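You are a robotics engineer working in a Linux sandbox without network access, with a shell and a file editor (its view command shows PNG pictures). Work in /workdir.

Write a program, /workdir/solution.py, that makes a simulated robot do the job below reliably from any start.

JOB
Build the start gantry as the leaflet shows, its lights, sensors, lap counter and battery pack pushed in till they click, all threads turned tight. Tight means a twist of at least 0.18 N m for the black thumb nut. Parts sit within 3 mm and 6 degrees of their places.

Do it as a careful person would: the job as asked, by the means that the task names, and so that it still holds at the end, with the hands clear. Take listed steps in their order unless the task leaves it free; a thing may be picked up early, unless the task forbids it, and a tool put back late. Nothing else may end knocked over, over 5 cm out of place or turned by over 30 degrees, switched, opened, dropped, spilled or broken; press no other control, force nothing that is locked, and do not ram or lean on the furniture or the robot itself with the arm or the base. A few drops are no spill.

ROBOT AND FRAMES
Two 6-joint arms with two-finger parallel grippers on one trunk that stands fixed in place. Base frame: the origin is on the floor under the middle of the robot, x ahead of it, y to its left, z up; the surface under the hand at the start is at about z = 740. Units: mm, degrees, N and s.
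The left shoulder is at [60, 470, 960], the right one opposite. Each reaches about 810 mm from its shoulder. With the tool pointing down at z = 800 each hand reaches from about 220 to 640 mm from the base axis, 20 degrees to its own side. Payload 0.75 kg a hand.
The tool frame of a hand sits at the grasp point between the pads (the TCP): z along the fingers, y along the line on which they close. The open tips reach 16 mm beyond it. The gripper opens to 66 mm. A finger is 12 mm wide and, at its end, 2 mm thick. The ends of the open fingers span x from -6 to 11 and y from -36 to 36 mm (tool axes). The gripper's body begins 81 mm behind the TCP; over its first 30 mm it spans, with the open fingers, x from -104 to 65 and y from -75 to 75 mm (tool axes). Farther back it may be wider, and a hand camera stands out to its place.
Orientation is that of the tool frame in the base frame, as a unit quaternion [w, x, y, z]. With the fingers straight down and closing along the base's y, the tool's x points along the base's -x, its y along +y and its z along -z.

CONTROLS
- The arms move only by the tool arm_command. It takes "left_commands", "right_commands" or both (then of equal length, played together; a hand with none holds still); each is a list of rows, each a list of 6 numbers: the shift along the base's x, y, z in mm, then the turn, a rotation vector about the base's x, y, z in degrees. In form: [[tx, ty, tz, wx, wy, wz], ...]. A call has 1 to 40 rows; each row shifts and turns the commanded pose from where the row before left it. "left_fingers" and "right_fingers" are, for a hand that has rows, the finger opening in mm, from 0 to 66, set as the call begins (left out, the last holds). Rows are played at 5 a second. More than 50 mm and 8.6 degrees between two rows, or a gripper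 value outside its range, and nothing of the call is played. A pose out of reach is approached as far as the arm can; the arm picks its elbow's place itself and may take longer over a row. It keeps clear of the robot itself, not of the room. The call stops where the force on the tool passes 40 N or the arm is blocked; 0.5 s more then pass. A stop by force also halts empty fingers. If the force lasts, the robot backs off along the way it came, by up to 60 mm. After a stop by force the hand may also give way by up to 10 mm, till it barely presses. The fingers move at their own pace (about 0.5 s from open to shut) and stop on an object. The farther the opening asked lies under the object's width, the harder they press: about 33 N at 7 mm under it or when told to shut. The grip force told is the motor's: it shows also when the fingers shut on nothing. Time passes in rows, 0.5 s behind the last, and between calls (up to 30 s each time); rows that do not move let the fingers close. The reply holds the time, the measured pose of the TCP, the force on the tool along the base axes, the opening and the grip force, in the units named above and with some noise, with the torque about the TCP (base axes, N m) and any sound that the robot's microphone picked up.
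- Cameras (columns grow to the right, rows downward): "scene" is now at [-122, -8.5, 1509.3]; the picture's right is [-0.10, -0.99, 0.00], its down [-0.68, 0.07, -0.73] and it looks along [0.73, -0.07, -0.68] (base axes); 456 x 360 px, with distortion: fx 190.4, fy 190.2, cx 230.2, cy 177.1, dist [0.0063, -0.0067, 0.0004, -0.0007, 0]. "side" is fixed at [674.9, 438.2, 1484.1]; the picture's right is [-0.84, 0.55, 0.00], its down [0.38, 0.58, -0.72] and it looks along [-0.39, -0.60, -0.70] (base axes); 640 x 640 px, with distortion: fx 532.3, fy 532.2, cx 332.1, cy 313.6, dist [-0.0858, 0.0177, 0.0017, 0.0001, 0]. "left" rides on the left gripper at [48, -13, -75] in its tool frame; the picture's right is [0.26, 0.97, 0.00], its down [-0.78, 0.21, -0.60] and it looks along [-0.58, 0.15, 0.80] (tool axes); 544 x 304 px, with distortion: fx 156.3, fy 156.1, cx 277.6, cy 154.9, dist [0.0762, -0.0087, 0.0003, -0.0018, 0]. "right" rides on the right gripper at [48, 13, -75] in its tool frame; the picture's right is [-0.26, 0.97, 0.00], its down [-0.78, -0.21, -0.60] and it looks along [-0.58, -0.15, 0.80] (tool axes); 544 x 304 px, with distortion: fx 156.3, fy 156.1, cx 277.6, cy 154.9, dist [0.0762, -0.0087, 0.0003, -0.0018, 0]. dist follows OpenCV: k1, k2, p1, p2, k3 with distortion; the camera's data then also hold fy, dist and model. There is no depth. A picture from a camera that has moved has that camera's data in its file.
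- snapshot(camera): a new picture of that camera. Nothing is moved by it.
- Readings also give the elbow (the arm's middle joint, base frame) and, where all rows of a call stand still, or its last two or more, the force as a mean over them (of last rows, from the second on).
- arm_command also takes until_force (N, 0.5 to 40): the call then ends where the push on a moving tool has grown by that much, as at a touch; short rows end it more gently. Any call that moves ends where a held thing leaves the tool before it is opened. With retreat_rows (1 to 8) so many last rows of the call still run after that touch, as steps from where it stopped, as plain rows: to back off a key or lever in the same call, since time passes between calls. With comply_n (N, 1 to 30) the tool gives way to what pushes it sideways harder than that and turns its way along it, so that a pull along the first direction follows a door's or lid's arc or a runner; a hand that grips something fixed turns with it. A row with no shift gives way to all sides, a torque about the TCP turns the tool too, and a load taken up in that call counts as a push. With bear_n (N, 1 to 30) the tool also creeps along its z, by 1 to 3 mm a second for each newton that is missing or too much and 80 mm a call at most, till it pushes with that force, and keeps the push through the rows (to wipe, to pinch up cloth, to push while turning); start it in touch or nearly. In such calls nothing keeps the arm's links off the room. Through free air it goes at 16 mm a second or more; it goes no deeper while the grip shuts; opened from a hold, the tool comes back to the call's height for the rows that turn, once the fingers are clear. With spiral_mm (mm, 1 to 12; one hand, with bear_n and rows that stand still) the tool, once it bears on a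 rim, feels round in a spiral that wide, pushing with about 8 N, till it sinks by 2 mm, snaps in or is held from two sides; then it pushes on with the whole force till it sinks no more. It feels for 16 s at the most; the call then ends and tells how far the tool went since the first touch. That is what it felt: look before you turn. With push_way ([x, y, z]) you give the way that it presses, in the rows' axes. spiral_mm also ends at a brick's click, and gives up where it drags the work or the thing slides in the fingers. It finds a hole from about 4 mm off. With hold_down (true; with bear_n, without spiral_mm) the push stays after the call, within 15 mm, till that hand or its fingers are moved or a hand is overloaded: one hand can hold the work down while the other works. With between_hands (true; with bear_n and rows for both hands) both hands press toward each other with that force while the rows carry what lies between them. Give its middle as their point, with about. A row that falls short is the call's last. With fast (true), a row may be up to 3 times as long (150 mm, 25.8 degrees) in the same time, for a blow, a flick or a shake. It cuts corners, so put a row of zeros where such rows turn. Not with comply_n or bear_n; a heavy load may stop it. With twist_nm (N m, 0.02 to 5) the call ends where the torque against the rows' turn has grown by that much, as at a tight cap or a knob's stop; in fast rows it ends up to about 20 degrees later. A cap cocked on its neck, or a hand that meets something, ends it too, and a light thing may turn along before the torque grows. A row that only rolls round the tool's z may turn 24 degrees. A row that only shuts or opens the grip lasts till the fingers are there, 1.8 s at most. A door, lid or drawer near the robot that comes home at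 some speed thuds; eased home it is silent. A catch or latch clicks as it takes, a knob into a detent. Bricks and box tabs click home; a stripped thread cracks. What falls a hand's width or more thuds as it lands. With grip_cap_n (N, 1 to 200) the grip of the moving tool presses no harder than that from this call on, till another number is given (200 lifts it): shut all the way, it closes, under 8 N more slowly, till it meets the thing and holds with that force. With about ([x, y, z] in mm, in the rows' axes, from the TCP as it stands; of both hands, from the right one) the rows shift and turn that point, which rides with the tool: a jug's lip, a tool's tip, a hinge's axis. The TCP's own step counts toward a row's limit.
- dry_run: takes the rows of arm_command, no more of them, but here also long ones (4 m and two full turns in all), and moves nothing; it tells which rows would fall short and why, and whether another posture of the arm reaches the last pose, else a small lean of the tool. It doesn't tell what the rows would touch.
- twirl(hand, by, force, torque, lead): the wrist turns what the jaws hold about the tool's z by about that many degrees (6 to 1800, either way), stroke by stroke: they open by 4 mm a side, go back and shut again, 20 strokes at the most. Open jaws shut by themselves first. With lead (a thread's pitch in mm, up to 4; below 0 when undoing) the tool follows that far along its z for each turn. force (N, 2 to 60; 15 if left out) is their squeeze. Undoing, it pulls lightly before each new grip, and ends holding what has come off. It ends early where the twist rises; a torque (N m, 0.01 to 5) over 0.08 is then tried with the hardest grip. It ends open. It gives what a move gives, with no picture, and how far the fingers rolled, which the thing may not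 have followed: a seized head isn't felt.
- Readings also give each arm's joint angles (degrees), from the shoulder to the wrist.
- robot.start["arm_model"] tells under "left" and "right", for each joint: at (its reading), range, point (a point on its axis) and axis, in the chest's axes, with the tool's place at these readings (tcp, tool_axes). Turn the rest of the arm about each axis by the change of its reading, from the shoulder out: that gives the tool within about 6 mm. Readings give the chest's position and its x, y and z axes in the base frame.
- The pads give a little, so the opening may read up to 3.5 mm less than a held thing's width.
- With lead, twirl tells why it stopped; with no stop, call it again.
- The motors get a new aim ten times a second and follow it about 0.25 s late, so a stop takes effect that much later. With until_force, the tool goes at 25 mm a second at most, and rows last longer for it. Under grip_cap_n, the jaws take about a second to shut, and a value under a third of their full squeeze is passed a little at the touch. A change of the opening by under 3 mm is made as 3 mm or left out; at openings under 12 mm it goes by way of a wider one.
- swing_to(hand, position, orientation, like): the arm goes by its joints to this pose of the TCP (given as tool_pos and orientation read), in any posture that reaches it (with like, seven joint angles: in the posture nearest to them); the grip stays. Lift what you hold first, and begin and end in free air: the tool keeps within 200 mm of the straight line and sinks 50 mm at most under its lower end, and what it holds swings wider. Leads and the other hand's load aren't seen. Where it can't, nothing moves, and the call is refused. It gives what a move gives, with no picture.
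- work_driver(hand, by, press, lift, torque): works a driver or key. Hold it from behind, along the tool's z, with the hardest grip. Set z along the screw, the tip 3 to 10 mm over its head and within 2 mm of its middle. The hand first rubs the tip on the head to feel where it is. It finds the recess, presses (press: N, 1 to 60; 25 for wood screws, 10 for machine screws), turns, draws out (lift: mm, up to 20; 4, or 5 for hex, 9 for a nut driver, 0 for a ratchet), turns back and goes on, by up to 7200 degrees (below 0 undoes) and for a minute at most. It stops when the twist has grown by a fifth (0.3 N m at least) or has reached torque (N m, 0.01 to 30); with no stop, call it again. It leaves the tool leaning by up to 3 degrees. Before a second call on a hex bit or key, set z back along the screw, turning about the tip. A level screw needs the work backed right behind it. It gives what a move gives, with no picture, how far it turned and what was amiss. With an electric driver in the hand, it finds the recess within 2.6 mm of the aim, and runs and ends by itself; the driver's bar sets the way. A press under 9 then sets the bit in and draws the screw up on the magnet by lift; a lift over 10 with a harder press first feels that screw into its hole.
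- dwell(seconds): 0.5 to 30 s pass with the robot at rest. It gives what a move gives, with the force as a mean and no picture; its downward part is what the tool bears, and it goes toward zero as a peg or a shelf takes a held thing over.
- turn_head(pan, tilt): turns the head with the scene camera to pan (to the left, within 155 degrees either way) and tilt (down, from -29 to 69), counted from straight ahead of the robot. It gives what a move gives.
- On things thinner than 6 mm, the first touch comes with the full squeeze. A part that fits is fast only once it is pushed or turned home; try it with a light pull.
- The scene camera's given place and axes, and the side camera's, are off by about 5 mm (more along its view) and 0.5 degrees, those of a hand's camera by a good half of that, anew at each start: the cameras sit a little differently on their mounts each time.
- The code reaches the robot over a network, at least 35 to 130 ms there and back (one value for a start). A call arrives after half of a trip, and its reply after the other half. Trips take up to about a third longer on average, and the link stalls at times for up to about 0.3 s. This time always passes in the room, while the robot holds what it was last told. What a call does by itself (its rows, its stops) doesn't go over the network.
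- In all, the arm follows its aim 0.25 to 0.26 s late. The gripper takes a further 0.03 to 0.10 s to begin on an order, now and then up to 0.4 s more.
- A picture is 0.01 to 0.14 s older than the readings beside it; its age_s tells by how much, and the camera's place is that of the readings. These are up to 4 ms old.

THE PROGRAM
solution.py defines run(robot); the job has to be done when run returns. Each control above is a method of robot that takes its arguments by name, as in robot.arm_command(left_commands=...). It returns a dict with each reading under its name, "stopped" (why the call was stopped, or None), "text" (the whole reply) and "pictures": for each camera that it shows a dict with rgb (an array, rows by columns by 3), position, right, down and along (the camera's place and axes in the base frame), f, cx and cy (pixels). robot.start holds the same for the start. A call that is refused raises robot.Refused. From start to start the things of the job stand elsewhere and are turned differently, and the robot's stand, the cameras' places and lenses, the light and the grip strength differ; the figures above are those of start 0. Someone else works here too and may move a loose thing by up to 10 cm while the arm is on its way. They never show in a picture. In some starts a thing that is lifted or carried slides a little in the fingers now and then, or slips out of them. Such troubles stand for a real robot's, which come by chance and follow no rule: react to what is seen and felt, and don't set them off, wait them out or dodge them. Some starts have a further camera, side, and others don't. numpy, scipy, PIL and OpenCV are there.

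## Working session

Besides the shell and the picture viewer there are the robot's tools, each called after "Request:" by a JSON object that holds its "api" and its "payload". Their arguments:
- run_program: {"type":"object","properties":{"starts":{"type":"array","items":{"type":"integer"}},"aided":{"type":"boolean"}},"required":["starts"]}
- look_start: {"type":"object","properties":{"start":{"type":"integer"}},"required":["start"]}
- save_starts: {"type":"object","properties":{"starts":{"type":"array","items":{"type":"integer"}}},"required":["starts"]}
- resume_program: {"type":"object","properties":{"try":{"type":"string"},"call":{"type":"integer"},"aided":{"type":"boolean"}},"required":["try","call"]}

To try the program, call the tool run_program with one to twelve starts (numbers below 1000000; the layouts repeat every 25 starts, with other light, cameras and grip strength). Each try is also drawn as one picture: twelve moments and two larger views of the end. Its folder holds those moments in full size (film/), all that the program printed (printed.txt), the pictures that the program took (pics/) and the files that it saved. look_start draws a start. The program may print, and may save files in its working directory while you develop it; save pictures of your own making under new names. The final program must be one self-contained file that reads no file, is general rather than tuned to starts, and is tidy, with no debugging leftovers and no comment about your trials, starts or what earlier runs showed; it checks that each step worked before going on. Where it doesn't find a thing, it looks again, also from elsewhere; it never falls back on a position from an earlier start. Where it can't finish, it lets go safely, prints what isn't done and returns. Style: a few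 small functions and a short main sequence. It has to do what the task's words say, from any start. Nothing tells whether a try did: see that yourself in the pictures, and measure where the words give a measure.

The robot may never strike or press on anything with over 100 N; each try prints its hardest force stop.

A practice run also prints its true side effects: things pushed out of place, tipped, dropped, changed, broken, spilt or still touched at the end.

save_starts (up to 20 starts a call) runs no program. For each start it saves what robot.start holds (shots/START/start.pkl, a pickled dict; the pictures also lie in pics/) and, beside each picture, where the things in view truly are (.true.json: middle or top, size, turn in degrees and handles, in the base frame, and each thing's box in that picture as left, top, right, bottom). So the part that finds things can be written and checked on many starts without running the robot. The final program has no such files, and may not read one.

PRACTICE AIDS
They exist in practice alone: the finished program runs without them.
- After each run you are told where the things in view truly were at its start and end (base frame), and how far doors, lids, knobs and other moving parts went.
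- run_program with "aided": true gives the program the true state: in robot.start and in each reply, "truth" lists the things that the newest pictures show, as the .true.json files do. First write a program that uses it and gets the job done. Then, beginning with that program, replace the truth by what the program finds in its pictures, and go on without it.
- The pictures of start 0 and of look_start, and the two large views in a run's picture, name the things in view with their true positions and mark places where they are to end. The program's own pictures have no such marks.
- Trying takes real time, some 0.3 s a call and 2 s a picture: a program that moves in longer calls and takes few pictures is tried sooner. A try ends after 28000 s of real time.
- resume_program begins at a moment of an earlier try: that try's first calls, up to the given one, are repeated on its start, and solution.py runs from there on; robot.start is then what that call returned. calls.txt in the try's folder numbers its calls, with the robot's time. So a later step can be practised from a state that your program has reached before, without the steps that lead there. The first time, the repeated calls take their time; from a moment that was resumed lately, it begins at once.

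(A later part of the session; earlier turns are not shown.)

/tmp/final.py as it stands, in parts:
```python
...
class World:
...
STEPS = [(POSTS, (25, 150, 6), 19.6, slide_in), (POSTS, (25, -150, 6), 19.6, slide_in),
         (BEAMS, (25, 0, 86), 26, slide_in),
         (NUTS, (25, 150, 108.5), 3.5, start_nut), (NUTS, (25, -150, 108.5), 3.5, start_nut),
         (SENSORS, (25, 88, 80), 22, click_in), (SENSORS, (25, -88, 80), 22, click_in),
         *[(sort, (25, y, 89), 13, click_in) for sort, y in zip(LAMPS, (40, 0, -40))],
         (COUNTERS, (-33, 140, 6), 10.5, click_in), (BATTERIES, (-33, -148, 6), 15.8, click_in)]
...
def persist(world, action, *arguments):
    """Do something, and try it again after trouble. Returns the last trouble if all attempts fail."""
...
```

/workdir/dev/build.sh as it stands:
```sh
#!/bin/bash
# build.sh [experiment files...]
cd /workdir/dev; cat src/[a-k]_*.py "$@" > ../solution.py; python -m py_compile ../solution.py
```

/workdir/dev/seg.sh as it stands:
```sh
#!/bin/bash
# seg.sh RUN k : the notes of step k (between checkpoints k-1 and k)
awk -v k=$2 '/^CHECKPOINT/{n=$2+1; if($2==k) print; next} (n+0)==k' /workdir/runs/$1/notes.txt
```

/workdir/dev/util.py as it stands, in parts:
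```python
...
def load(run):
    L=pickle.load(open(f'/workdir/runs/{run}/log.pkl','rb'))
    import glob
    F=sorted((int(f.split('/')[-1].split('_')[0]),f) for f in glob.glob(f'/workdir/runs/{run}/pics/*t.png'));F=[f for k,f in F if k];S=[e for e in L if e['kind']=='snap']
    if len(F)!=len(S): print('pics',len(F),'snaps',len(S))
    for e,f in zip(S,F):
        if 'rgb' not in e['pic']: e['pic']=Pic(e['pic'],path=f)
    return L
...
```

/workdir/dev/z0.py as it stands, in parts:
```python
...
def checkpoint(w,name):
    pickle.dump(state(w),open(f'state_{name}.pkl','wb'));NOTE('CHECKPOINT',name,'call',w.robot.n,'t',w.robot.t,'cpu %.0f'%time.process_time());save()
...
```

Request:
{"api": "run_program", "payload": {"starts": [321,322,323,324,325,326,327,328,330,331,332,333]}}

```text
start 321: the program ran to its end; ended at 2074 s after 1029 calls; force stops 0; side effects: none; picture: runs/035_start321/film.png
truly, at the start (base frame, mm): gantry beam middle [288.0, 60.0, 748.0], turned -82.0 degrees; gantry post middle [567.0, 173.0, 793.0], turned -117.0 degrees; gantry post middle [531.0, 247.0, 793.0], turned -99.0 degrees; black thumb nut middle [429.0, 275.0, 747.0], turned -11.0 degrees; black thumb nut middle [287.0, 302.0, 747.0], turned 118.0 degrees; lane sensor middle [459.0, -392.0, 750.0], turned -60.0 degrees; lane sensor middle [501.0, -326.0, 750.0], turned 160.0 degrees; red start light middle [361.0, -439.0, 752.0], turned -78.0 degrees; yellow start light middle [242.0, -269.0, 752.0], turned 5.0 degrees; green start light middle [329.0, -464.0, 752.0], turned -1.0 degrees; lap counter middle [421.0, -425.0, 752.0], turned 103.0 degrees; battery pack middle [249.0, -405.0, 749.0], turned 171.0 degrees; start line base middle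 [435.0, -65.0, 753.0], turned -90.0 degrees; leaflet middle [607.0, -238.0, 873.0], turned -90.0 degrees
truly, at the end (base frame, mm): gantry beam middle [461.0, -65.0, 834.0], turned -90.0 degrees; gantry post middle [461.0, -215.0, 799.0], turned -1.0 degrees; gantry post middle [460.0, 85.0, 799.0], turned -91.0 degrees; black thumb nut middle [460.0, 85.0, 849.0], turned 83.0 degrees; black thumb nut middle [461.0, -215.0, 849.0], turned -145.0 degrees; lane sensor middle [461.0, -153.0, 839.0], turned 157.0 degrees; lane sensor middle [460.0, 23.0, 839.0], turned -88.0 degrees; red start light middle [460.0, -25.0, 851.0], turned -169.0 degrees; yellow start light middle [461.0, -65.0, 851.0], turned 173.0 degrees; green start light middle [461.0, -105.0, 851.0], turned 169.0 degrees; lap counter middle [403.0, 75.0, 770.0], turned -90.0 degrees; battery pack middle [403.0, -213.0, 770.0], turned 90.0 degrees; leaflet middle [607.0, -238.0, 873.0], turned -90.0 degrees
truly, parts that move: pedal bin lid turns from 0 (shut) to 94 (open) degrees: -0 at the start, -0 to -0 on the way, -0 at the end
Trying again, because the lane sensor is not where it was.
The start gantry is built.

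start 322: the program ran to its end; ended at 2237 s after 1150 calls; force stops 0; side effects: none; picture: runs/035_start322/film.png
truly, at the start (base frame, mm): gantry beam middle [382.0, -98.0, 748.0], turned -94.0 degrees; gantry post middle [577.0, 41.0, 793.0], turned -125.0 degrees; gantry post middle [590.0, 183.0, 793.0], turned -99.0 degrees; black thumb nut middle [477.0, 210.0, 747.0], turned 84.0 degrees; black thumb nut middle [489.0, 125.0, 747.0], turned 97.0 degrees; lane sensor middle [308.0, -298.0, 750.0], turned -98.0 degrees; lane sensor middle [460.0, -319.0, 754.0], turned -160.0 degrees; red start light middle [493.0, -493.0, 752.0], turned 48.0 degrees; yellow start light middle [504.0, -444.0, 756.0], turned -31.0 degrees; green start light middle [298.0, -17.0, 752.0], turned 142.0 degrees; lap counter middle [388.0, -524.0, 749.0], turned -147.0 degrees; battery pack middle [298.0, -430.0, 749.0], turned -148.0 degrees; start line base middle [485.0, -115.0, 753.0], turned -90.0 degrees; leaflet middle [662.0, -315.0, 873.0], turned -91.0 degrees
truly, at the end (base frame, mm): gantry beam middle [511.0, -115.0, 834.0], turned -90.0 degrees; gantry post middle [511.0, -265.0, 799.0], turned -92.0 degrees; gantry post middle [510.0, 35.0, 799.0], turned -92.0 degrees; black thumb nut middle [510.0, 35.0, 849.0], turned 47.0 degrees; black thumb nut middle [511.0, -265.0, 849.0], turned -34.0 degrees; lane sensor middle [511.0, -203.0, 839.0], turned -179.0 degrees; lane sensor middle [510.0, -27.0, 839.0], turned -169.0 degrees; red start light middle [511.0, -75.0, 851.0], turned -168.0 degrees; yellow start light middle [511.0, -115.0, 851.0], turned -164.0 degrees; green start light middle [511.0, -155.0, 851.0], turned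 -168.0 degrees; lap counter middle [452.0, 25.0, 770.0], turned -90.0 degrees; battery pack middle [453.0, -263.0, 770.0], turned 90.0 degrees; leaflet middle [662.0, -315.0, 873.0], turned -91.0 degrees
truly, parts that move: pedal bin lid turns from 0 (shut) to 94 (open) degrees: -0 at the start, -0 to -0 on the way, -0 at the end
Trying again, because the thumb nut is not where it was.
Trying again, because the lap counter is not where it was.
The start gantry is built.

start 323: the program ran to its end; ended at 1972 s after 986 calls; force stops 0; side effects: none; picture: runs/035_start323/film.png
truly, at the start (base frame, mm): gantry beam middle [303.0, 152.0, 748.0], turned 97.0 degrees; gantry post middle [533.0, 156.0, 793.0], turned -107.0 degrees; gantry post middle [449.0, 205.0, 793.0], turned -56.0 degrees; black thumb nut middle [295.0, -60.0, 747.0], turned 112.0 degrees; black thumb nut middle [435.0, 151.0, 747.0], turned -57.0 degrees; lane sensor middle [469.0, -468.0, 750.0], turned -68.0 degrees; lane sensor middle [300.0, -221.0, 750.0], turned -172.0 degrees; red start light middle [360.0, -482.0, 752.0], turned -28.0 degrees; yellow start light middle [492.0, -380.0, 752.0], turned 150.0 degrees; green start light middle [255.0, -310.0, 752.0], turned -102.0 degrees; lap counter middle [467.0, -308.0, 752.0], turned 73.0 degrees; battery pack middle [301.0, -473.0, 749.0], turned -96.0 degrees; leaflet middle [631.0, -268.0, 873.0], turned -89.0 degrees; start line base middle [435.0, -65.0, 753.0], turned -90.0 degrees
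truly, at the end (base frame, mm): gantry beam middle [461.0, -65.0, 834.0], turned -90.0 degrees; gantry post middle [460.0, -215.0, 799.0], turned -1.0 degrees; gantry post middle [460.0, 85.0, 799.0], turned -1.0 degrees; black thumb nut middle [460.0, -215.0, 849.0], turned 153.0 degrees; black thumb nut middle [460.0, 85.0, 849.0], turned 60.0 degrees; lane sensor middle [461.0, 23.0, 839.0], turned -161.0 degrees; lane sensor middle [461.0, -153.0, 839.0], turned 178.0 degrees; red start light middle [461.0, -25.0, 851.0], turned -170.0 degrees; yellow start light middle [461.0, -65.0, 851.0], turned -154.0 degrees; green start light middle [461.0, -105.0, 851.0], turned -132.0 degrees; lap counter middle [403.0, 75.0, 770.0], turned -90.0 degrees; battery pack middle [402.0, -213.0, 770.0], turned 89.0 degrees
The start gantry is built.

start 324: the program ran to its end; ended at 1907 s after 946 calls; force stops 0; side effects: none; picture: runs/035_start324/film.png
truly, at the start (base frame, mm): gantry beam middle [320.0, -34.0, 748.0], turned -100.0 degrees; gantry post middle [383.0, 213.0, 793.0], turned -111.0 degrees; gantry post middle [491.0, 280.0, 793.0], turned -74.0 degrees; black thumb nut middle [539.0, 171.0, 747.0], turned 1.0 degrees; black thumb nut middle [431.0, 227.0, 747.0], turned 104.0 degrees; lane sensor middle [335.0, -470.0, 750.0], turned -74.0 degrees; lane sensor middle [451.0, -447.0, 750.0], turned -41.0 degrees; red start light middle [419.0, -374.0, 756.0], turned 68.0 degrees; yellow start light middle [407.0, -321.0, 765.0], turned -152.0 degrees; green start light middle [238.0, -151.0, 752.0], turned 163.0 degrees; lap counter middle [455.0, -271.0, 753.0], turned -47.0 degrees; battery pack middle [467.0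, -346.0, 751.0], turned 48.0 degrees; start line base middle [435.0, -65.0, 753.0], turned -90.0 degrees; leaflet middle [619.0, -233.0, 873.0], turned -92.0 degrees
truly, at the end (base frame, mm): gantry beam middle [461.0, -65.0, 834.0], turned -90.0 degrees; gantry post middle [460.0, -215.0, 799.0], turned -2.0 degrees; gantry post middle [460.0, 85.0, 799.0], turned -1.0 degrees; black thumb nut middle [460.0, -215.0, 849.0], turned -123.0 degrees; black thumb nut middle [460.0, 85.0, 849.0], turned -123.0 degrees; lane sensor middle [461.0, -153.0, 839.0], turned -65.0 degrees; lane sensor middle [461.0, 23.0, 839.0], turned -147.0 degrees; red start light middle [461.0, -25.0, 851.0], turned -148.0 degrees; yellow start light middle [461.0, -65.0, 851.0], turned 30.0 degrees; green start light middle [461.0, -105.0, 851.0], turned 147.0 degrees; lap counter middle [403.0, 75.0, 770.0], turned -90.0 degrees; battery pack middle [403.0, -213.0, 770.0], turned 90.0 degrees
truly, parts that move: pedal bin lid turns from 0 (shut) to 94 (open) degrees: -0 at the start, -0 to -0 on the way, -0 at the end
Trying again, because the lane sensor is not where it was.
The start gantry is built.

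start 325: the program ran to its end; ended at 2293 s after 1101 calls; force stops 0; side effects: none; picture: runs/035_start325/film.png
truly, at the start (base frame, mm): gantry beam middle [324.0, -45.0, 748.0], turned -92.0 degrees; gantry post middle [398.0, 12.0, 793.0], turned -108.0 degrees; gantry post middle [487.0, 140.0, 793.0], turned -100.0 degrees; black thumb nut middle [362.0, 184.0, 747.0], turned 1.0 degrees; black thumb nut middle [420.0, 96.0, 747.0], turned -172.0 degrees; lane sensor middle [512.0, -538.0, 750.0], turned 150.0 degrees; lane sensor middle [348.0, -270.0, 750.0], turned 15.0 degrees; red start light middle [401.0, -483.0, 752.0], turned -39.0 degrees; yellow start light middle [288.0, -489.0, 752.0], turned -80.0 degrees; green start light middle [512.0, -477.0, 752.0], turned -106.0 degrees; lap counter middle [456.0, -482.0, 749.0], turned 10.0 degrees; battery pack middle [529.0, -362.0, 749.0], turned 173.0 degrees; leaflet middle [673.0, -361.0, 873.0], turned -87.0 degrees; start line base middle [485.0, -115.0, 753.0], turned -90.0 degrees
truly, at the end (base frame, mm): gantry beam middle [510.0, -115.0, 834.0], turned -90.0 degrees; gantry post middle [510.0, 35.0, 799.0], turned -91.0 degrees; gantry post middle [510.0, -264.0, 799.0], turned -91.0 degrees; black thumb nut middle [510.0, -264.0, 849.0], turned 7.0 degrees; black thumb nut middle [510.0, 35.0, 849.0], turned -68.0 degrees; lane sensor middle [510.0, -27.0, 839.0], turned -164.0 degrees; lane sensor middle [511.0, -203.0, 839.0], turned 121.0 degrees; red start light middle [510.0, -75.0, 851.0], turned 140.0 degrees; yellow start light middle [510.0, -115.0, 851.0], turned -158.0 degrees; green start light middle [511.0, -155.0, 851.0], turned -138.0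 degrees; lap counter middle [452.0, 25.0, 770.0], turned -90.0 degrees; battery pack middle [452.0, -263.0, 770.0], turned 90.0 degrees; leaflet middle [673.0, -361.0, 873.0], turned -87.0 degrees
Trying again, because the lap counter is not where it was.
Trying again, because the lap counter is not where it was.
The start gantry is built.

start 326: the program ran to its end; ended at 2210 s after 1058 calls; force stops 0; side effects: none; picture: runs/035_start326/film.png
truly, at the start (base frame, mm): gantry beam middle [262.0, -22.0, 748.0], turned -85.0 degrees; gantry post middle [401.0, 189.0, 793.0], turned -120.0 degrees; gantry post middle [451.0, 248.0, 793.0], turned -108.0 degrees; black thumb nut middle [395.0, 322.0, 747.0], turned 41.0 degrees; black thumb nut middle [268.0, 300.0, 747.0], turned 126.0 degrees; lane sensor middle [378.0, -431.0, 750.0], turned -69.0 degrees; lane sensor middle [254.0, -434.0, 750.0], turned 68.0 degrees; red start light middle [429.0, -453.0, 752.0], turned 144.0 degrees; yellow start light middle [487.0, -337.0, 752.0], turned 139.0 degrees; green start light middle [267.0, -325.0, 752.0], turned 122.0 degrees; lap counter middle [428.0, -314.0, 769.0], turned -90.0 degrees; battery pack middle [269.0, -246.0, 749.0], turned -24.0 degrees; start line base middle [435.0, -65.0, 753.0], turned -90.0 degrees; leaflet middle [626.0, -285.0, 873.0], turned -90.0 degrees
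truly, at the end (base frame, mm): gantry beam middle [461.0, -64.0, 834.0], turned -90.0 degrees; gantry post middle [461.0, 85.0, 799.0], turned -1.0 degrees; gantry post middle [461.0, -215.0, 799.0], turned -91.0 degrees; black thumb nut middle [461.0, 85.0, 849.0], turned 61.0 degrees; black thumb nut middle [461.0, -215.0, 849.0], turned 60.0 degrees; lane sensor middle [460.0, -152.0, 839.0], turned 168.0 degrees; lane sensor middle [461.0, 24.0, 839.0], turned -153.0 degrees; red start light middle [461.0, -24.0, 851.0], turned 171.0 degrees; yellow start light middle [461.0, -64.0, 851.0], turned 169.0 degrees; green start light middle [460.0, -104.0, 851.0], turned -153.0 degrees; lap counter middle [403.0, 75.0, 770.0], turned -91.0 degrees; battery pack middle [403.0, -213.0, 770.0], turned 90.0 degrees; leaflet middle [626.0, -285.0, 873.0], turned -90.0 degrees
truly, parts that move: pedal bin lid turns from 0 (shut) to 94 (open) degrees: -0 at the start, -0 to -0 on the way, -0 at the end
Trying again, because something is in the way of the left hand.
Trying again, because the left arm is held back.
Trying again, because the left arm is held back.
Trying again, because the left arm is held back.
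Trying again, because the left arm is held back.
Trying again, because the post does not get down to the table.
Trying again, because the post does not get down to the table.
Trying again, because the post is not where it was.
The start gantry is built.

start 327: the program ran to its end; ended at 2028 s after 985 calls; force stops 0; side effects: none; picture: runs/035_start327/film.png
truly, at the start (base frame, mm): gantry beam middle [329.0, -67.0, 748.0], turned -89.0 degrees; gantry post middle [398.0, 145.0, 793.0], turned -77.0 degrees; gantry post middle [353.0, 245.0, 793.0], turned -63.0 degrees; black thumb nut middle [533.0, 174.0, 747.0], turned 93.0 degrees; black thumb nut middle [289.0, 262.0, 747.0], turned 53.0 degrees; lane sensor middle [473.0, -452.0, 750.0], turned 115.0 degrees; lane sensor middle [273.0, -334.0, 750.0], turned 171.0 degrees; red start light middle [235.0, -198.0, 752.0], turned 162.0 degrees; yellow start light middle [356.0, -477.0, 752.0], turned 158.0 degrees; green start light middle [405.0, -468.0, 752.0], turned -19.0 degrees; lap counter middle [283.0, -441.0, 763.0], turned 94.0 degrees; battery pack middle [250.0, -243.0, 749.0], turned -90.0 degrees; start line base middle [435.0, -65.0, 753.0], turned -90.0 degrees; leaflet middle [633.0, -178.0, 873.0], turned -91.0 degrees
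truly, at the end (base frame, mm): gantry beam middle [460.0, -65.0, 834.0], turned -90.0 degrees; gantry post middle [460.0, -215.0, 799.0], turned 88.0 degrees; gantry post middle [461.0, 85.0, 799.0], turned 89.0 degrees; black thumb nut middle [461.0, 85.0, 849.0], turned -156.0 degrees; black thumb nut middle [460.0, -215.0, 849.0], turned -53.0 degrees; lane sensor middle [460.0, 23.0, 839.0], turned -169.0 degrees; lane sensor middle [460.0, -153.0, 839.0], turned 167.0 degrees; red start light middle [460.0, -25.0, 851.0], turned -176.0 degrees; yellow start light middle [460.0, -65.0, 851.0], turned -170.0 degrees; green start light middle [460.0, -105.0, 851.0], turned -168.0 degrees; lap counter middle [402.0, 75.0, 770.0], turned -90.0 degrees; battery pack middle [402.0, -213.0, 770.0], turned 90.0 degrees
Trying again, because the lane sensor is not where it was.
The start gantry is built.

start 328: the program ran to its end; ended at 2113 s after 1089 calls; force stops 0; side effects: none; picture: runs/035_start328/film.png
truly, at the start (base frame, mm): gantry beam middle [422.0, 3.0, 748.0], turned -84.0 degrees; gantry post middle [576.0, 206.0, 793.0], turned -109.0 degrees; gantry post middle [486.0, 279.0, 793.0], turned -79.0 degrees; black thumb nut middle [373.0, 210.0, 747.0], turned 112.0 degrees; black thumb nut middle [375.0, 317.0, 747.0], turned 83.0 degrees; lane sensor middle [333.0, -360.0, 750.0], turned 103.0 degrees; lane sensor middle [504.0, -330.0, 763.0], turned -113.0 degrees; red start light middle [439.0, -452.0, 752.0], turned -20.0 degrees; yellow start light middle [361.0, -453.0, 752.0], turned -31.0 degrees; green start light middle [338.0, -228.0, 752.0], turned -155.0 degrees; lap counter middle [596.0, -309.0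, 749.0], turned 98.0 degrees; battery pack middle [360.0, -100.0, 749.0], turned -80.0 degrees; start line base middle [535.0, -65.0, 753.0], turned -90.0 degrees; leaflet middle [734.0, -277.0, 873.0], turned -88.0 degrees
truly, at the end (base frame, mm): gantry beam middle [560.0, -65.0, 834.0], turned -90.0 degrees; gantry post middle [560.0, -215.0, 799.0], turned -91.0 degrees; gantry post middle [560.0, 85.0, 799.0], turned -1.0 degrees; black thumb nut middle [560.0, 85.0, 849.0], turned -62.0 degrees; black thumb nut middle [560.0, -215.0, 849.0], turned -85.0 degrees; lane sensor middle [561.0, -153.0, 839.0], turned 159.0 degrees; lane sensor middle [560.0, 23.0, 839.0], turned -28.0 degrees; red start light middle [560.0, -25.0, 851.0], turned -174.0 degrees; yellow start light middle [560.0, -65.0, 851.0], turned -152.0 degrees; green start light middle [560.0, -105.0, 851.0], turned -171.0 degrees; lap counter middle [502.0, 75.0, 770.0], turned -91.0 degrees; battery pack middle [503.0, -212.0, 771.0], turned 90.0 degrees
truly, parts that move: pedal bin lid turns from 0 (shut) to 94 (open) degrees: -0 at the start, -0 to -0 on the way, -0 at the end
Trying again, because the lane sensor is not where it was.
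The start gantry is built.

start 330: the program ran to its end; ended at 1945 s after 951 calls; force stops 0; side effects: none; picture: runs/035_start330/film.png
truly, at the start (base frame, mm): gantry beam middle [312.0, -76.0, 748.0], turned -100.0 degrees; gantry post middle [315.0, 157.0, 793.0], turned -130.0 degrees; gantry post middle [354.0, 230.0, 793.0], turned -75.0 degrees; black thumb nut middle [525.0, 134.0, 747.0], turned -130.0 degrees; black thumb nut middle [415.0, 163.0, 747.0], turned 131.0 degrees; lane sensor middle [235.0, -300.0, 750.0], turned -163.0 degrees; lane sensor middle [344.0, -439.0, 749.0], turned -123.0 degrees; red start light middle [401.0, -430.0, 752.0], turned -73.0 degrees; yellow start light middle [446.0, -443.0, 752.0], turned -118.0 degrees; green start light middle [273.0, -341.0, 752.0], turned 160.0 degrees; lap counter middle [428.0, -314.0, 769.0], turned -90.0 degrees; battery pack middle [369.0, -492.0, 749.0], turned 81.0 degrees; leaflet middle [627.0, -289.0, 873.0], turned -88.0 degrees; start line base middle [435.0, -65.0, 753.0], turned -90.0 degrees
truly, at the end (base frame, mm): gantry beam middle [461.0, -65.0, 834.0], turned -90.0 degrees; gantry post middle [461.0, -215.0, 799.0], turned -90.0 degrees; gantry post middle [460.0, 85.0, 799.0], turned -1.0 degrees; black thumb nut middle [461.0, -215.0, 849.0], turned -36.0 degrees; black thumb nut middle [460.0, 85.0, 849.0], turned -127.0 degrees; lane sensor middle [460.0, 23.0, 839.0], turned -160.0 degrees; lane sensor middle [461.0, -153.0, 839.0], turned 84.0 degrees; red start light middle [461.0, -25.0, 851.0], turned 168.0 degrees; yellow start light middle [461.0, -65.0, 851.0], turned 159.0 degrees; green start light middle [461.0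, -105.0, 851.0], turned -175.0 degrees; lap counter middle [403.0, 75.0, 770.0], turned -90.0 degrees; battery pack middle [402.0, -213.0, 770.0], turned 90.0 degrees; leaflet middle [627.0, -289.0, 873.0], turned -88.0 degrees
The start gantry is built.

start 331: the program ran to its end; ended at 2123 s after 1026 calls; force stops 0; side effects: none; picture: runs/035_start331/film.png
truly, at the start (base frame, mm): gantry beam middle [321.0, -87.0, 748.0], turned -98.0 degrees; gantry post middle [540.0, 123.0, 793.0], turned -57.0 degrees; gantry post middle [421.0, 258.0, 793.0], turned -80.0 degrees; black thumb nut middle [373.0, 190.0, 747.0], turned -92.0 degrees; black thumb nut middle [335.0, 281.0, 747.0], turned 11.0 degrees; lane sensor middle [269.0, -317.0, 750.0], turned -46.0 degrees; lane sensor middle [237.0, -120.0, 750.0], turned 61.0 degrees; red start light middle [276.0, -470.0, 752.0], turned 44.0 degrees; yellow start light middle [252.0, -230.0, 752.0], turned 162.0 degrees; green start light middle [470.0, -274.0, 752.0], turned 60.0 degrees; lap counter middle [489.0, -375.0, 749.0], turned -119.0 degrees; battery pack middle [241.0, -435.0, 749.0], turned 117.0 degrees; start line base middle [435.0, -65.0, 753.0], turned -90.0 degrees; leaflet middle [634.0, -246.0, 873.0], turned -91.0 degrees
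truly, at the end (base frame, mm): gantry beam middle [461.0, -65.0, 834.0], turned -90.0 degrees; gantry post middle [461.0, -215.0, 799.0], turned 0.0 degrees; gantry post middle [461.0, 85.0, 799.0], turned 179.0 degrees; black thumb nut middle [461.0, 85.0, 849.0], turned 146.0 degrees; black thumb nut middle [461.0, -215.0, 849.0], turned -62.0 degrees; lane sensor middle [461.0, 23.0, 839.0], turned -165.0 degrees; lane sensor middle [462.0, -153.0, 839.0], turned -166.0 degrees; red start light middle [461.0, -25.0, 851.0], turned 177.0 degrees; yellow start light middle [462.0, -65.0, 851.0], turned 167.0 degrees; green start light middle [461.0, -105.0, 851.0], turned -146.0 degrees; lap counter middle [403.0, 75.0, 770.0], turned -90.0 degrees; battery pack middle [402.0, -213.0, 771.0], turned 90.0 degrees
truly, parts that move: pedal bin lid turns from 0 (shut) to 94 (open) degrees: -0 at the start, -0 to -0 on the way, -0 at the end
Trying again, because the lap counter is not where it was.
The start gantry is built.

start 332: the program ran to its end; ended at 2306 s after 1079 calls; force stops 0; side effects: none; picture: runs/035_start332/film.png
truly, at the start (base frame, mm): gantry beam middle [228.0, 22.0, 748.0], turned -96.0 degrees; gantry post middle [497.0, 102.0, 793.0], turned -96.0 degrees; gantry post middle [417.0, 285.0, 793.0], turned -57.0 degrees; black thumb nut middle [328.0, 148.0, 747.0], turned 42.0 degrees; black thumb nut middle [341.0, 246.0, 747.0], turned -122.0 degrees; lane sensor middle [267.0, -188.0, 750.0], turned -21.0 degrees; lane sensor middle [443.0, -407.0, 750.0], turned -129.0 degrees; green start light middle [328.0, -438.0, 752.0], turned -117.0 degrees; lap counter middle [421.0, -287.0, 752.0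], turned 103.0 degrees; battery pack middle [369.0, -487.0, 749.0], turned -40.0 degrees; start line base middle [385.0, -65.0, 753.0], turned -90.0 degrees; leaflet middle [582.0, -293.0, 873.0], turned -89.0 degrees
truly, at the end (base frame, mm): gantry beam middle [411.0, -65.0, 834.0], turned -90.0 degrees; gantry post middle [410.0, 85.0, 799.0], turned -91.0 degrees; gantry post middle [411.0, -215.0, 799.0], turned 180.0 degrees; black thumb nut middle [410.0, 85.0, 849.0], turned -92.0 degrees; black thumb nut middle [411.0, -215.0, 849.0], turned -95.0 degrees; lane sensor middle [411.0, -153.0, 839.0], turned 169.0 degrees; lane sensor middle [411.0, 23.0, 839.0], turned 126.0 degrees; red start light middle [411.0, -25.0, 851.0], turned -178.0 degrees; yellow start light middle [411.0, -65.0, 851.0], turned -87.0 degrees; green start light middle [411.0, -105.0, 851.0], turned -176.0 degrees; lap counter middle [352.0, 75.0, 770.0], turned -90.0 degrees; battery pack middle [353.0, -213.0, 770.0], turned 90.0 degrees; leaflet middle [582.0, -293.0, 873.0], turned -89.0 degrees
truly, parts that move: pedal bin lid turns from 0 (shut) to 94 (open) degrees: -0 at the start, -0 to -0 on the way, -0 at the end
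Trying again, because the lane sensor is not where it was.
Trying again, because the yellow light is not where it was.
Trying again, because the battery pack is not where it was.
The start gantry is built.

start 333: the program ran to its end; ended at 2040 s after 1000 calls; force stops 0; side effects: none; picture: runs/035_start333/film.png
truly, at the start (base frame, mm): gantry beam middle [309.0, -34.0, 748.0], turned -86.0 degrees; gantry post middle [381.0, 64.0, 793.0], turned -113.0 degrees; gantry post middle [447.0, 156.0, 793.0], turned -99.0 degrees; black thumb nut middle [541.0, 187.0, 747.0], turned -43.0 degrees; black thumb nut middle [361.0, 170.0, 747.0], turned 143.0 degrees; lane sensor middle [414.0, -518.0, 750.0], turned -11.0 degrees; lane sensor middle [300.0, -246.0, 750.0], turned 156.0 degrees; red start light middle [471.0, -447.0, 752.0], turned -122.0 degrees; yellow start light middle [419.0, -441.0, 752.0], turned 141.0 degrees; green start light middle [298.0, -366.0, 752.0], turned -164.0 degrees; lap counter middle [523.0, -390.0, 751.0], turned -62.0 degrees; battery pack middle [527.0, -268.0, 749.0], turned 155.0 degrees; start line base middle [485.0, -65.0, 753.0], turned -90.0 degrees; leaflet middle [674.0, -274.0, 873.0], turned -92.0 degrees
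truly, at the end (base frame, mm): gantry beam middle [511.0, -65.0, 834.0], turned -90.0 degrees; gantry post middle [510.0, 85.0, 799.0], turned -1.0 degrees; gantry post middle [510.0, -215.0, 799.0], turned -1.0 degrees; black thumb nut middle [510.0, 85.0, 849.0], turned -74.0 degrees; black thumb nut middle [510.0, -215.0, 849.0], turned -98.0 degrees; lane sensor middle [511.0, -153.0, 839.0], turned -96.0 degrees; lane sensor middle [511.0, 23.0, 839.0], turned -168.0 degrees; red start light middle [511.0, -25.0, 851.0], turned 146.0 degrees; yellow start light middle [511.0, -65.0, 851.0], turned -150.0 degrees; green start light middle [511.0, -105.0, 851.0], turned 176.0 degrees; lap counter middle [452.0, 75.0, 770.0], turned -91.0 degrees; battery pack middle [453.0, -213.0, 771.0], turned 89.0 degrees
The start gantry is built.
```

```bash
cd /workdir; cmp solution.py dev/final_v1.py && echo same; sort -k2 -n /tmp/mem.log | head -3; ls runs/035_start326; ls runs/035_start326/pics | wc -l; cat runs/035_start326/printed.txt; sed -n '1,3p' runs/035_start326/calls.txt | cut -c1-250; ls runs/035_start326/pics | sed -n '28,70p' | tr '\n' ' '
```

```text
same
bash: line 368: setsid: command not found
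calls.txt
film
film.png
pics
printed.txt
solution.py
268
Trying again, because something is in the way of the left hand.
Trying again, because the left arm is held back.
Trying again, because the left arm is held back.
Trying again, because the left arm is held back.
Trying again, because the left arm is held back.
Trying again, because the post does not get down to the table.
Trying again, because the post does not get down to the table.
Trying again, because the post is not where it was.
The start gantry is built.
1 0.9 s swing_to
2 6.0 s arm_command
3 7.0 s swing_to
049_right.png 056_right.json 056_right.png 061_right.json 061_right.png 066_right.json 066_right.png 071_left.json 071_left.png 075_left.json 075_left.png 078_left.json 078_left.png 082_left.json 082_left.png 085_left.json 085_left.png 089_left.json 089_left.png 092_left.json 092_left.png 096_left.json 096_left.png 1000_right.json 1000_right.png 1016_right.json 1016_right.png 101_left.json 101_left.png 1030_right.json 1030_right.png 1035_right.json 1035_right.png 1040_right.json 1040_right.png 1053_right.json 1053_right.png 1064_right.json 1064_right.png 106_right.json 106_right.png 1075_right.json 1075_right.png 
```

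View /workdir/runs/035_start326/film.png

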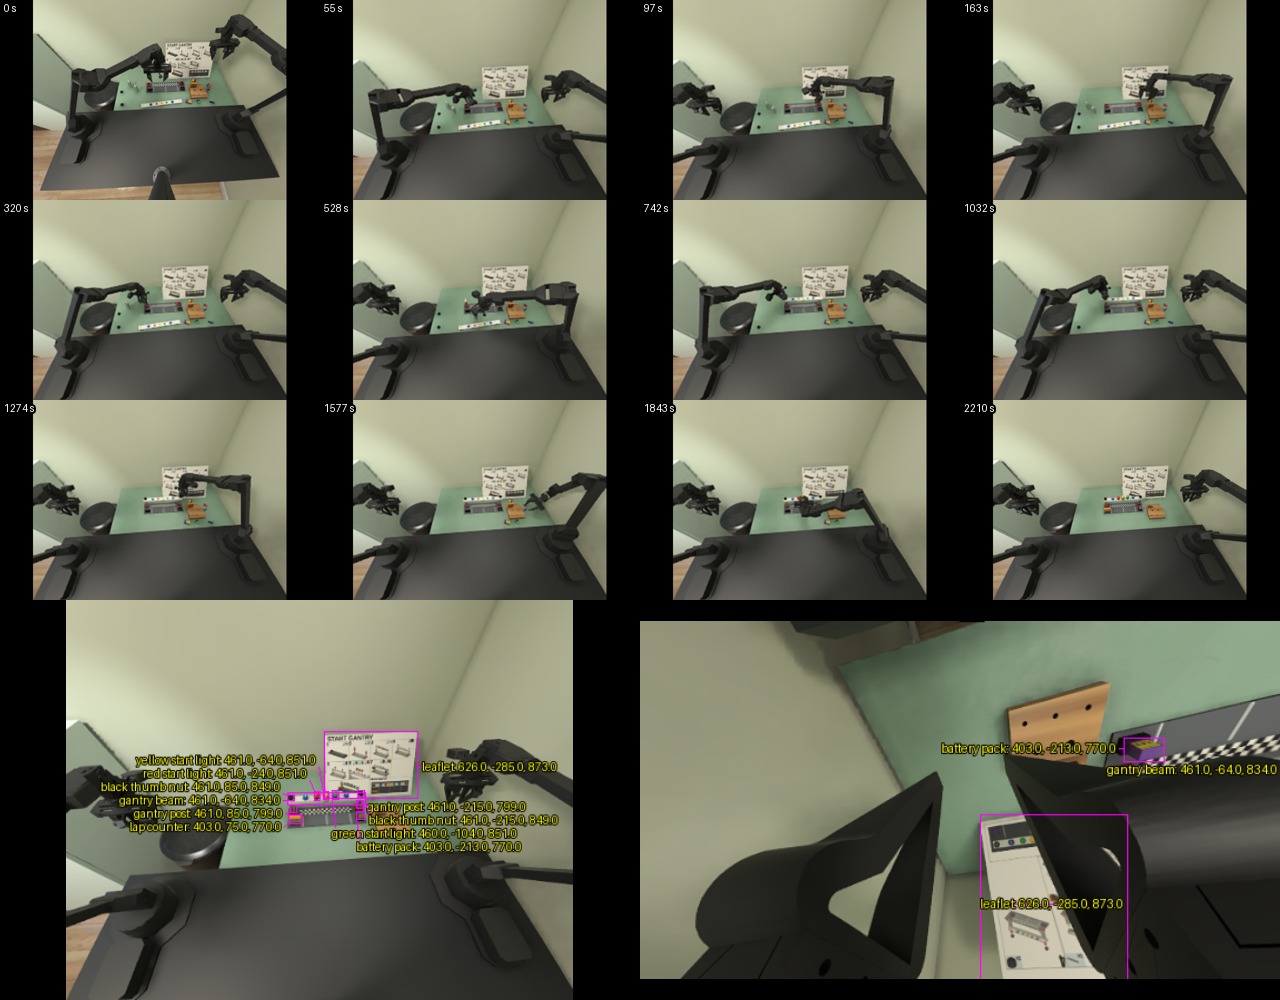

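```bash
cd /workdir/runs/035_start326; awk '$4=="snapshot" && $2>225 && $2<560 {printf "%s@%s ", $1,$2}' calls.txt; echo; python - <<'EOF'
import glob,cv2,numpy as np,os,json
fs=sorted(glob.glob('pics/*_left.png'),key=lambda f:int(os.path.basename(f).split('_')[0]))
n=lambda f:int(os.path.basename(f).split('_')[0])
fs=[f for f in fs if 150<n(f)<330]
for f in fs: 
    j=json.load(open(f[:-3]+'json'));print(n(f),np.round(j['position']),np.round(j['along'],2))
ims=[]
for f in fs[:20]:
    im=cv2.imread(f)[20:280,100:460].copy();cv2.putText(im,str(n(f)),(4,18),0,0.6,(0,255,255),2);ims.append(im)
while len(ims)%4: ims.append(0*ims[0])
cv2.imwrite('/workdir/v/a.png',np.vstack([np.hstack(ims[i:i+4]) for i in range(0,len(ims),4)]))
EOF
```

```text
110@228.5 117@259.7 129@286.5 133@293.7 139@305.3 146@320.9 151@328.2 157@339.9 169@367.7 186@409.8 195@432.4 205@458.7 216@483.3 222@491.6 225@498.1 229@503.3 233@530.8 237@553.9 
156 [476.  64. 944.] [-0.16  0.34 -0.93]
160 [475.  61. 922.] [-0.17  0.36 -0.92]
167 [476.  60. 916.] [-0.16  0.35 -0.92]
175 [476.  59. 902.] [-0.16  0.34 -0.93]
180 [477.  58. 938.] [-0.16  0.32 -0.93]
187 [426. 248. 939.] [ 0.37 -0.01 -0.93]
200 [350.  28. 918.] [-0.38 -0.15 -0.91]
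219 [336.  -3. 922.] [-0.17  0.32 -0.93]
229 [311.   2. 926.] [ 0.28  0.13 -0.95]
240 [330.  34. 917.] [-0.14 -0.3  -0.94]
```

View /workdir/v/a.png

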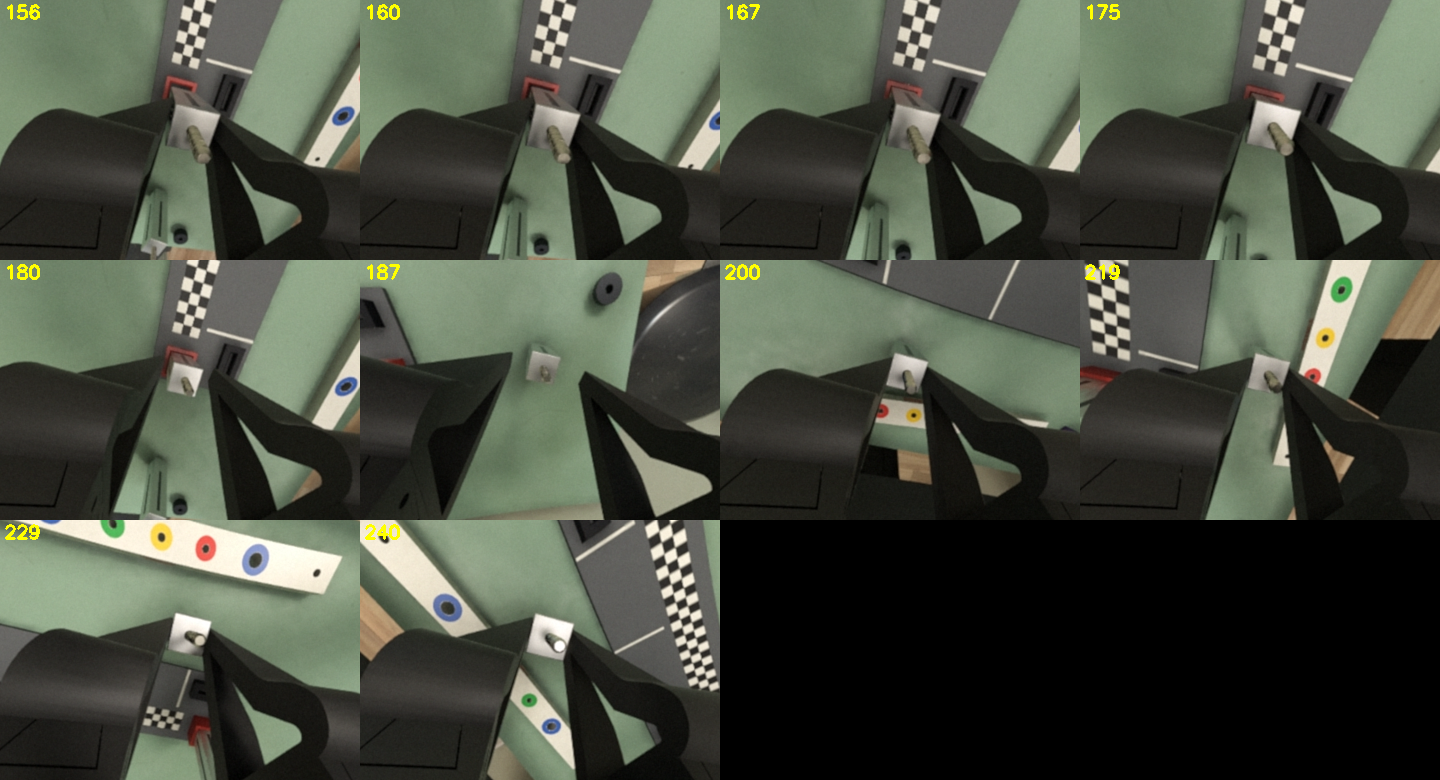

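```bash
cd /workdir/dev; cat > z5.py <<'EOF'
def main(robot):
    w=World(robot)
    e=persist(w,get_ready);checkpoint(w,'0')
    persist(w,make_way)
    for i in range(2):
        e=persist(w,install,*STEPS[i]);checkpoint(w,str(i+1))
    persist(w,clear_away)
EOF
./build.sh z0.py z5.py
```

```text
(no output)
```

Request:
{"api": "run_program", "payload": {"starts": [326], "aided": true}}

```text
start 326: the program ran to its end; ended at 481 s after 223 calls; force stops 0; side effects: none; picture: runs/036_start326/film.png
truly, at the start (base frame, mm): gantry beam middle [262.0, -22.0, 748.0], turned -85.0 degrees; gantry post middle [401.0, 189.0, 793.0], turned -120.0 degrees; gantry post middle [451.0, 248.0, 793.0], turned -108.0 degrees; black thumb nut middle [395.0, 322.0, 747.0], turned 41.0 degrees; black thumb nut middle [268.0, 300.0, 747.0], turned 126.0 degrees; lane sensor middle [378.0, -431.0, 750.0], turned -69.0 degrees; lane sensor middle [254.0, -434.0, 750.0], turned 68.0 degrees; red start light middle [429.0, -453.0, 752.0], turned 144.0 degrees; yellow start light middle [487.0, -337.0, 752.0], turned 139.0 degrees; green start light middle [267.0, -325.0, 752.0], turned 122.0 degrees; lap counter middle [428.0, -314.0, 769.0], turned -90.0 degrees; battery pack middle [269.0, -246.0, 749.0], turned -24.0 degrees; start line base middle [435.0, -65.0, 753.0], turned -90.0 degrees; leaflet middle [626.0, -285.0, 873.0], turned -90.0 degrees
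truly, at the end (base frame, mm): gantry beam middle [262.0, -22.0, 748.0], turned -85.0 degrees; gantry post middle [460.0, -215.0, 799.0], turned -90.0 degrees; gantry post middle [459.0, 85.0, 799.0], turned 0.0 degrees; black thumb nut middle [395.0, 322.0, 747.0], turned 41.0 degrees; black thumb nut middle [268.0, 300.0, 747.0], turned 126.0 degrees; lane sensor middle [378.0, -431.0, 750.0], turned -69.0 degrees; lane sensor middle [254.0, -434.0, 750.0], turned 68.0 degrees; red start light middle [429.0, -453.0, 752.0], turned 144.0 degrees; yellow start light middle [487.0, -337.0, 752.0], turned 139.0 degrees; green start light middle [267.0, -325.0, 752.0], turned 122.0 degrees; lap counter middle [428.0, -314.0, 769.0], turned -90.0 degrees; battery pack middle [269.0, -246.0, 749.0], turned -24.0 degrees; leaflet middle [626.0, -285.0, 873.0], turned -90.0 degrees
truly, parts that move: pedal bin lid turns from 0 (shut) to 94 (open) degrees: -0 at the start, -0 to -0 on the way, -0 at the end
** TROUBLE something is in the way of the left hand  278.9
Trying again, because something is in the way of the left hand.
** TROUBLE the left arm is held back  280.9
Trying again, because the left arm is held back.
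** TROUBLE the left arm is held back  283.8
Trying again, because the left arm is held back.
** TROUBLE the left arm is held back  286.7
Trying again, because the left arm is held back.
```

```bash
cd /workdir/dev; cp final_v1.py ../solution.py; R=$(ls ../runs | tail -1); echo $R; ./seg.sh $R 2 | cut -c1-160 | head -90
```

```text
036_start326
plan post 3.63 left 22 [344.0, 3.0, 740.0]
 # 37 call 167 t 359.20
pick post left lean 15.17 0.76 1.17 [-0.1, 0.3, -1.9, 0.0, 0.4, -0.9]
    settle [0.4, -1.0, -0.4, -0.2, -0.2, -0.1]
    settle [-0.2, -1.3, 1.2, 0.3, -0.0, -0.1]
    settle [-0.3, 0.5, -0.1, -0.2, 0.0, 0.0]
  miss [-0.3, 1.1, 0.0, -0.1, -0.1, 0.1]
  miss [0.4, 0.7, -0.5, -0.1, -0.1, 0.1]
  width 21.10 22
plan post 3.47 left 22.10 [332.0, 3.0, 740.0]
 # 38 call 181 t 396.00
  grip [0.84, 0.73] [-0.4, 0.8, 0.3, 0.4, -0.1, -0.2]
    settle [0.3, -0.8, 0.5, -0.3, -0.2, -0.3]
  down [-0.5, 0.2, -2.2, -0.0, -0.1, -0.2]
plan post 0.30 right 22 None
 # 39 call 193 t 426.20
pick post right lean 15.16 0.87 1.33 [1.0, 0.6, -1.8, 0.0, -0.2, -0.5]
    settle [0.1, 0.3, -0.6, 0.0, -0.3, 0.1]
  miss [0.4, -1.1, -0.6, 0.0, 0.4, 0.0]
  miss [1.1, -0.6, -0.1, 0.0, 0.3, -0.1]
  width 21.10 22
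plan post 0.15 right 22.10 None
 # 40 call 203 t 446.40
  grip [0.8, 0.74] [-2.0, 0.1, 5.2, 0.2, 1.0, 0.2]
  gantry 0.88 [-0.8, -0.7, -0.3, 0.1, -0.1, -0.1]
  aim [-0.5, -0.3, 38.3] 38.65 [-1.3, 0.3, 0.4] [0.2, -0.7, -1.2]
    settle [1.6, 0.5, 0.9, 0.2, -0.4, 0.0]
    settle [-1.3, 1.0, -0.7, -0.2, 0.0, 0.1]
 # 41 call 207 t 453.30
  grip [0.78, 0.7] [-0.1, -0.0, 0.3, -0.1, 0.0, 0.0]
  gantry 0.86 [0.2, -0.3, -0.2, 0.1, -0.2, -0.0]
  aim [1.0, -0.5, 23.7] 23.80 [0.2, 0.2, -0.1] [0.3, 0.4, 2.0]
    settle [0.6, -0.7, -0.5, -0.1, -0.0, -0.1]
    settle [-0.4, 0.0, -0.8, -0.3, 0.1, 0.1]
  probe [-0.3, 0.7, -1.0, 0.1, 0.0, -0.0] [-0.8, -1.0, 2.1]
 # 42 call 212 t 462.50
  grip [0.77, 0.69] [0.1, 0.0, -0.1, -0.1, 0.1, 0.0]
  gantry 0.86 [-0.2, 0.6, -0.5, 0.1, -0.1, 0.0]
  aim [-0.2, 0.2, 12.3] 12.34 [0.0, 0.0, -0.1] [-1.5, -0.9, 1.9]
  feed 8.35 [0.2, 0.4, -0.8, -0.0, -0.0, -0.0] [0.2, 0.0, 2.7]
  feed 3.18 [0.4, 0.2, 0.3, -0.1, 0.0, -0.1] [-0.2, 0.1, 3.7]
  feed -2.00 [0.3, 0.4, 0.5, -0.1, 0.0, -0.0] [0.1, 0.2, 3.5]
 # 43 call 217 t 468.80
  grip [0.78, 0.73] [0.1, 0.1, 0.2, -0.3, 0.7, -0.3]
  gantry 0.83 [-0.2, -0.2, -0.5, 0.1, -0.1, -0.0]
  aim [-0.1, -0.4, -2.0] -1.75 [-0.7, 0.3, 0.3] [1.3, -0.6, 1.7]
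 # 44 call 222 t 475.40
  gantry 0.85 [0.1, -0.3, -0.2, 0.1, -0.0, 0.0]
  left 0.81 [0.2, -0.2, -2.4, -0.8, 0.1, 0.1]
CHECKPOINT 2 call 222 t 475.40 cpu 86
```

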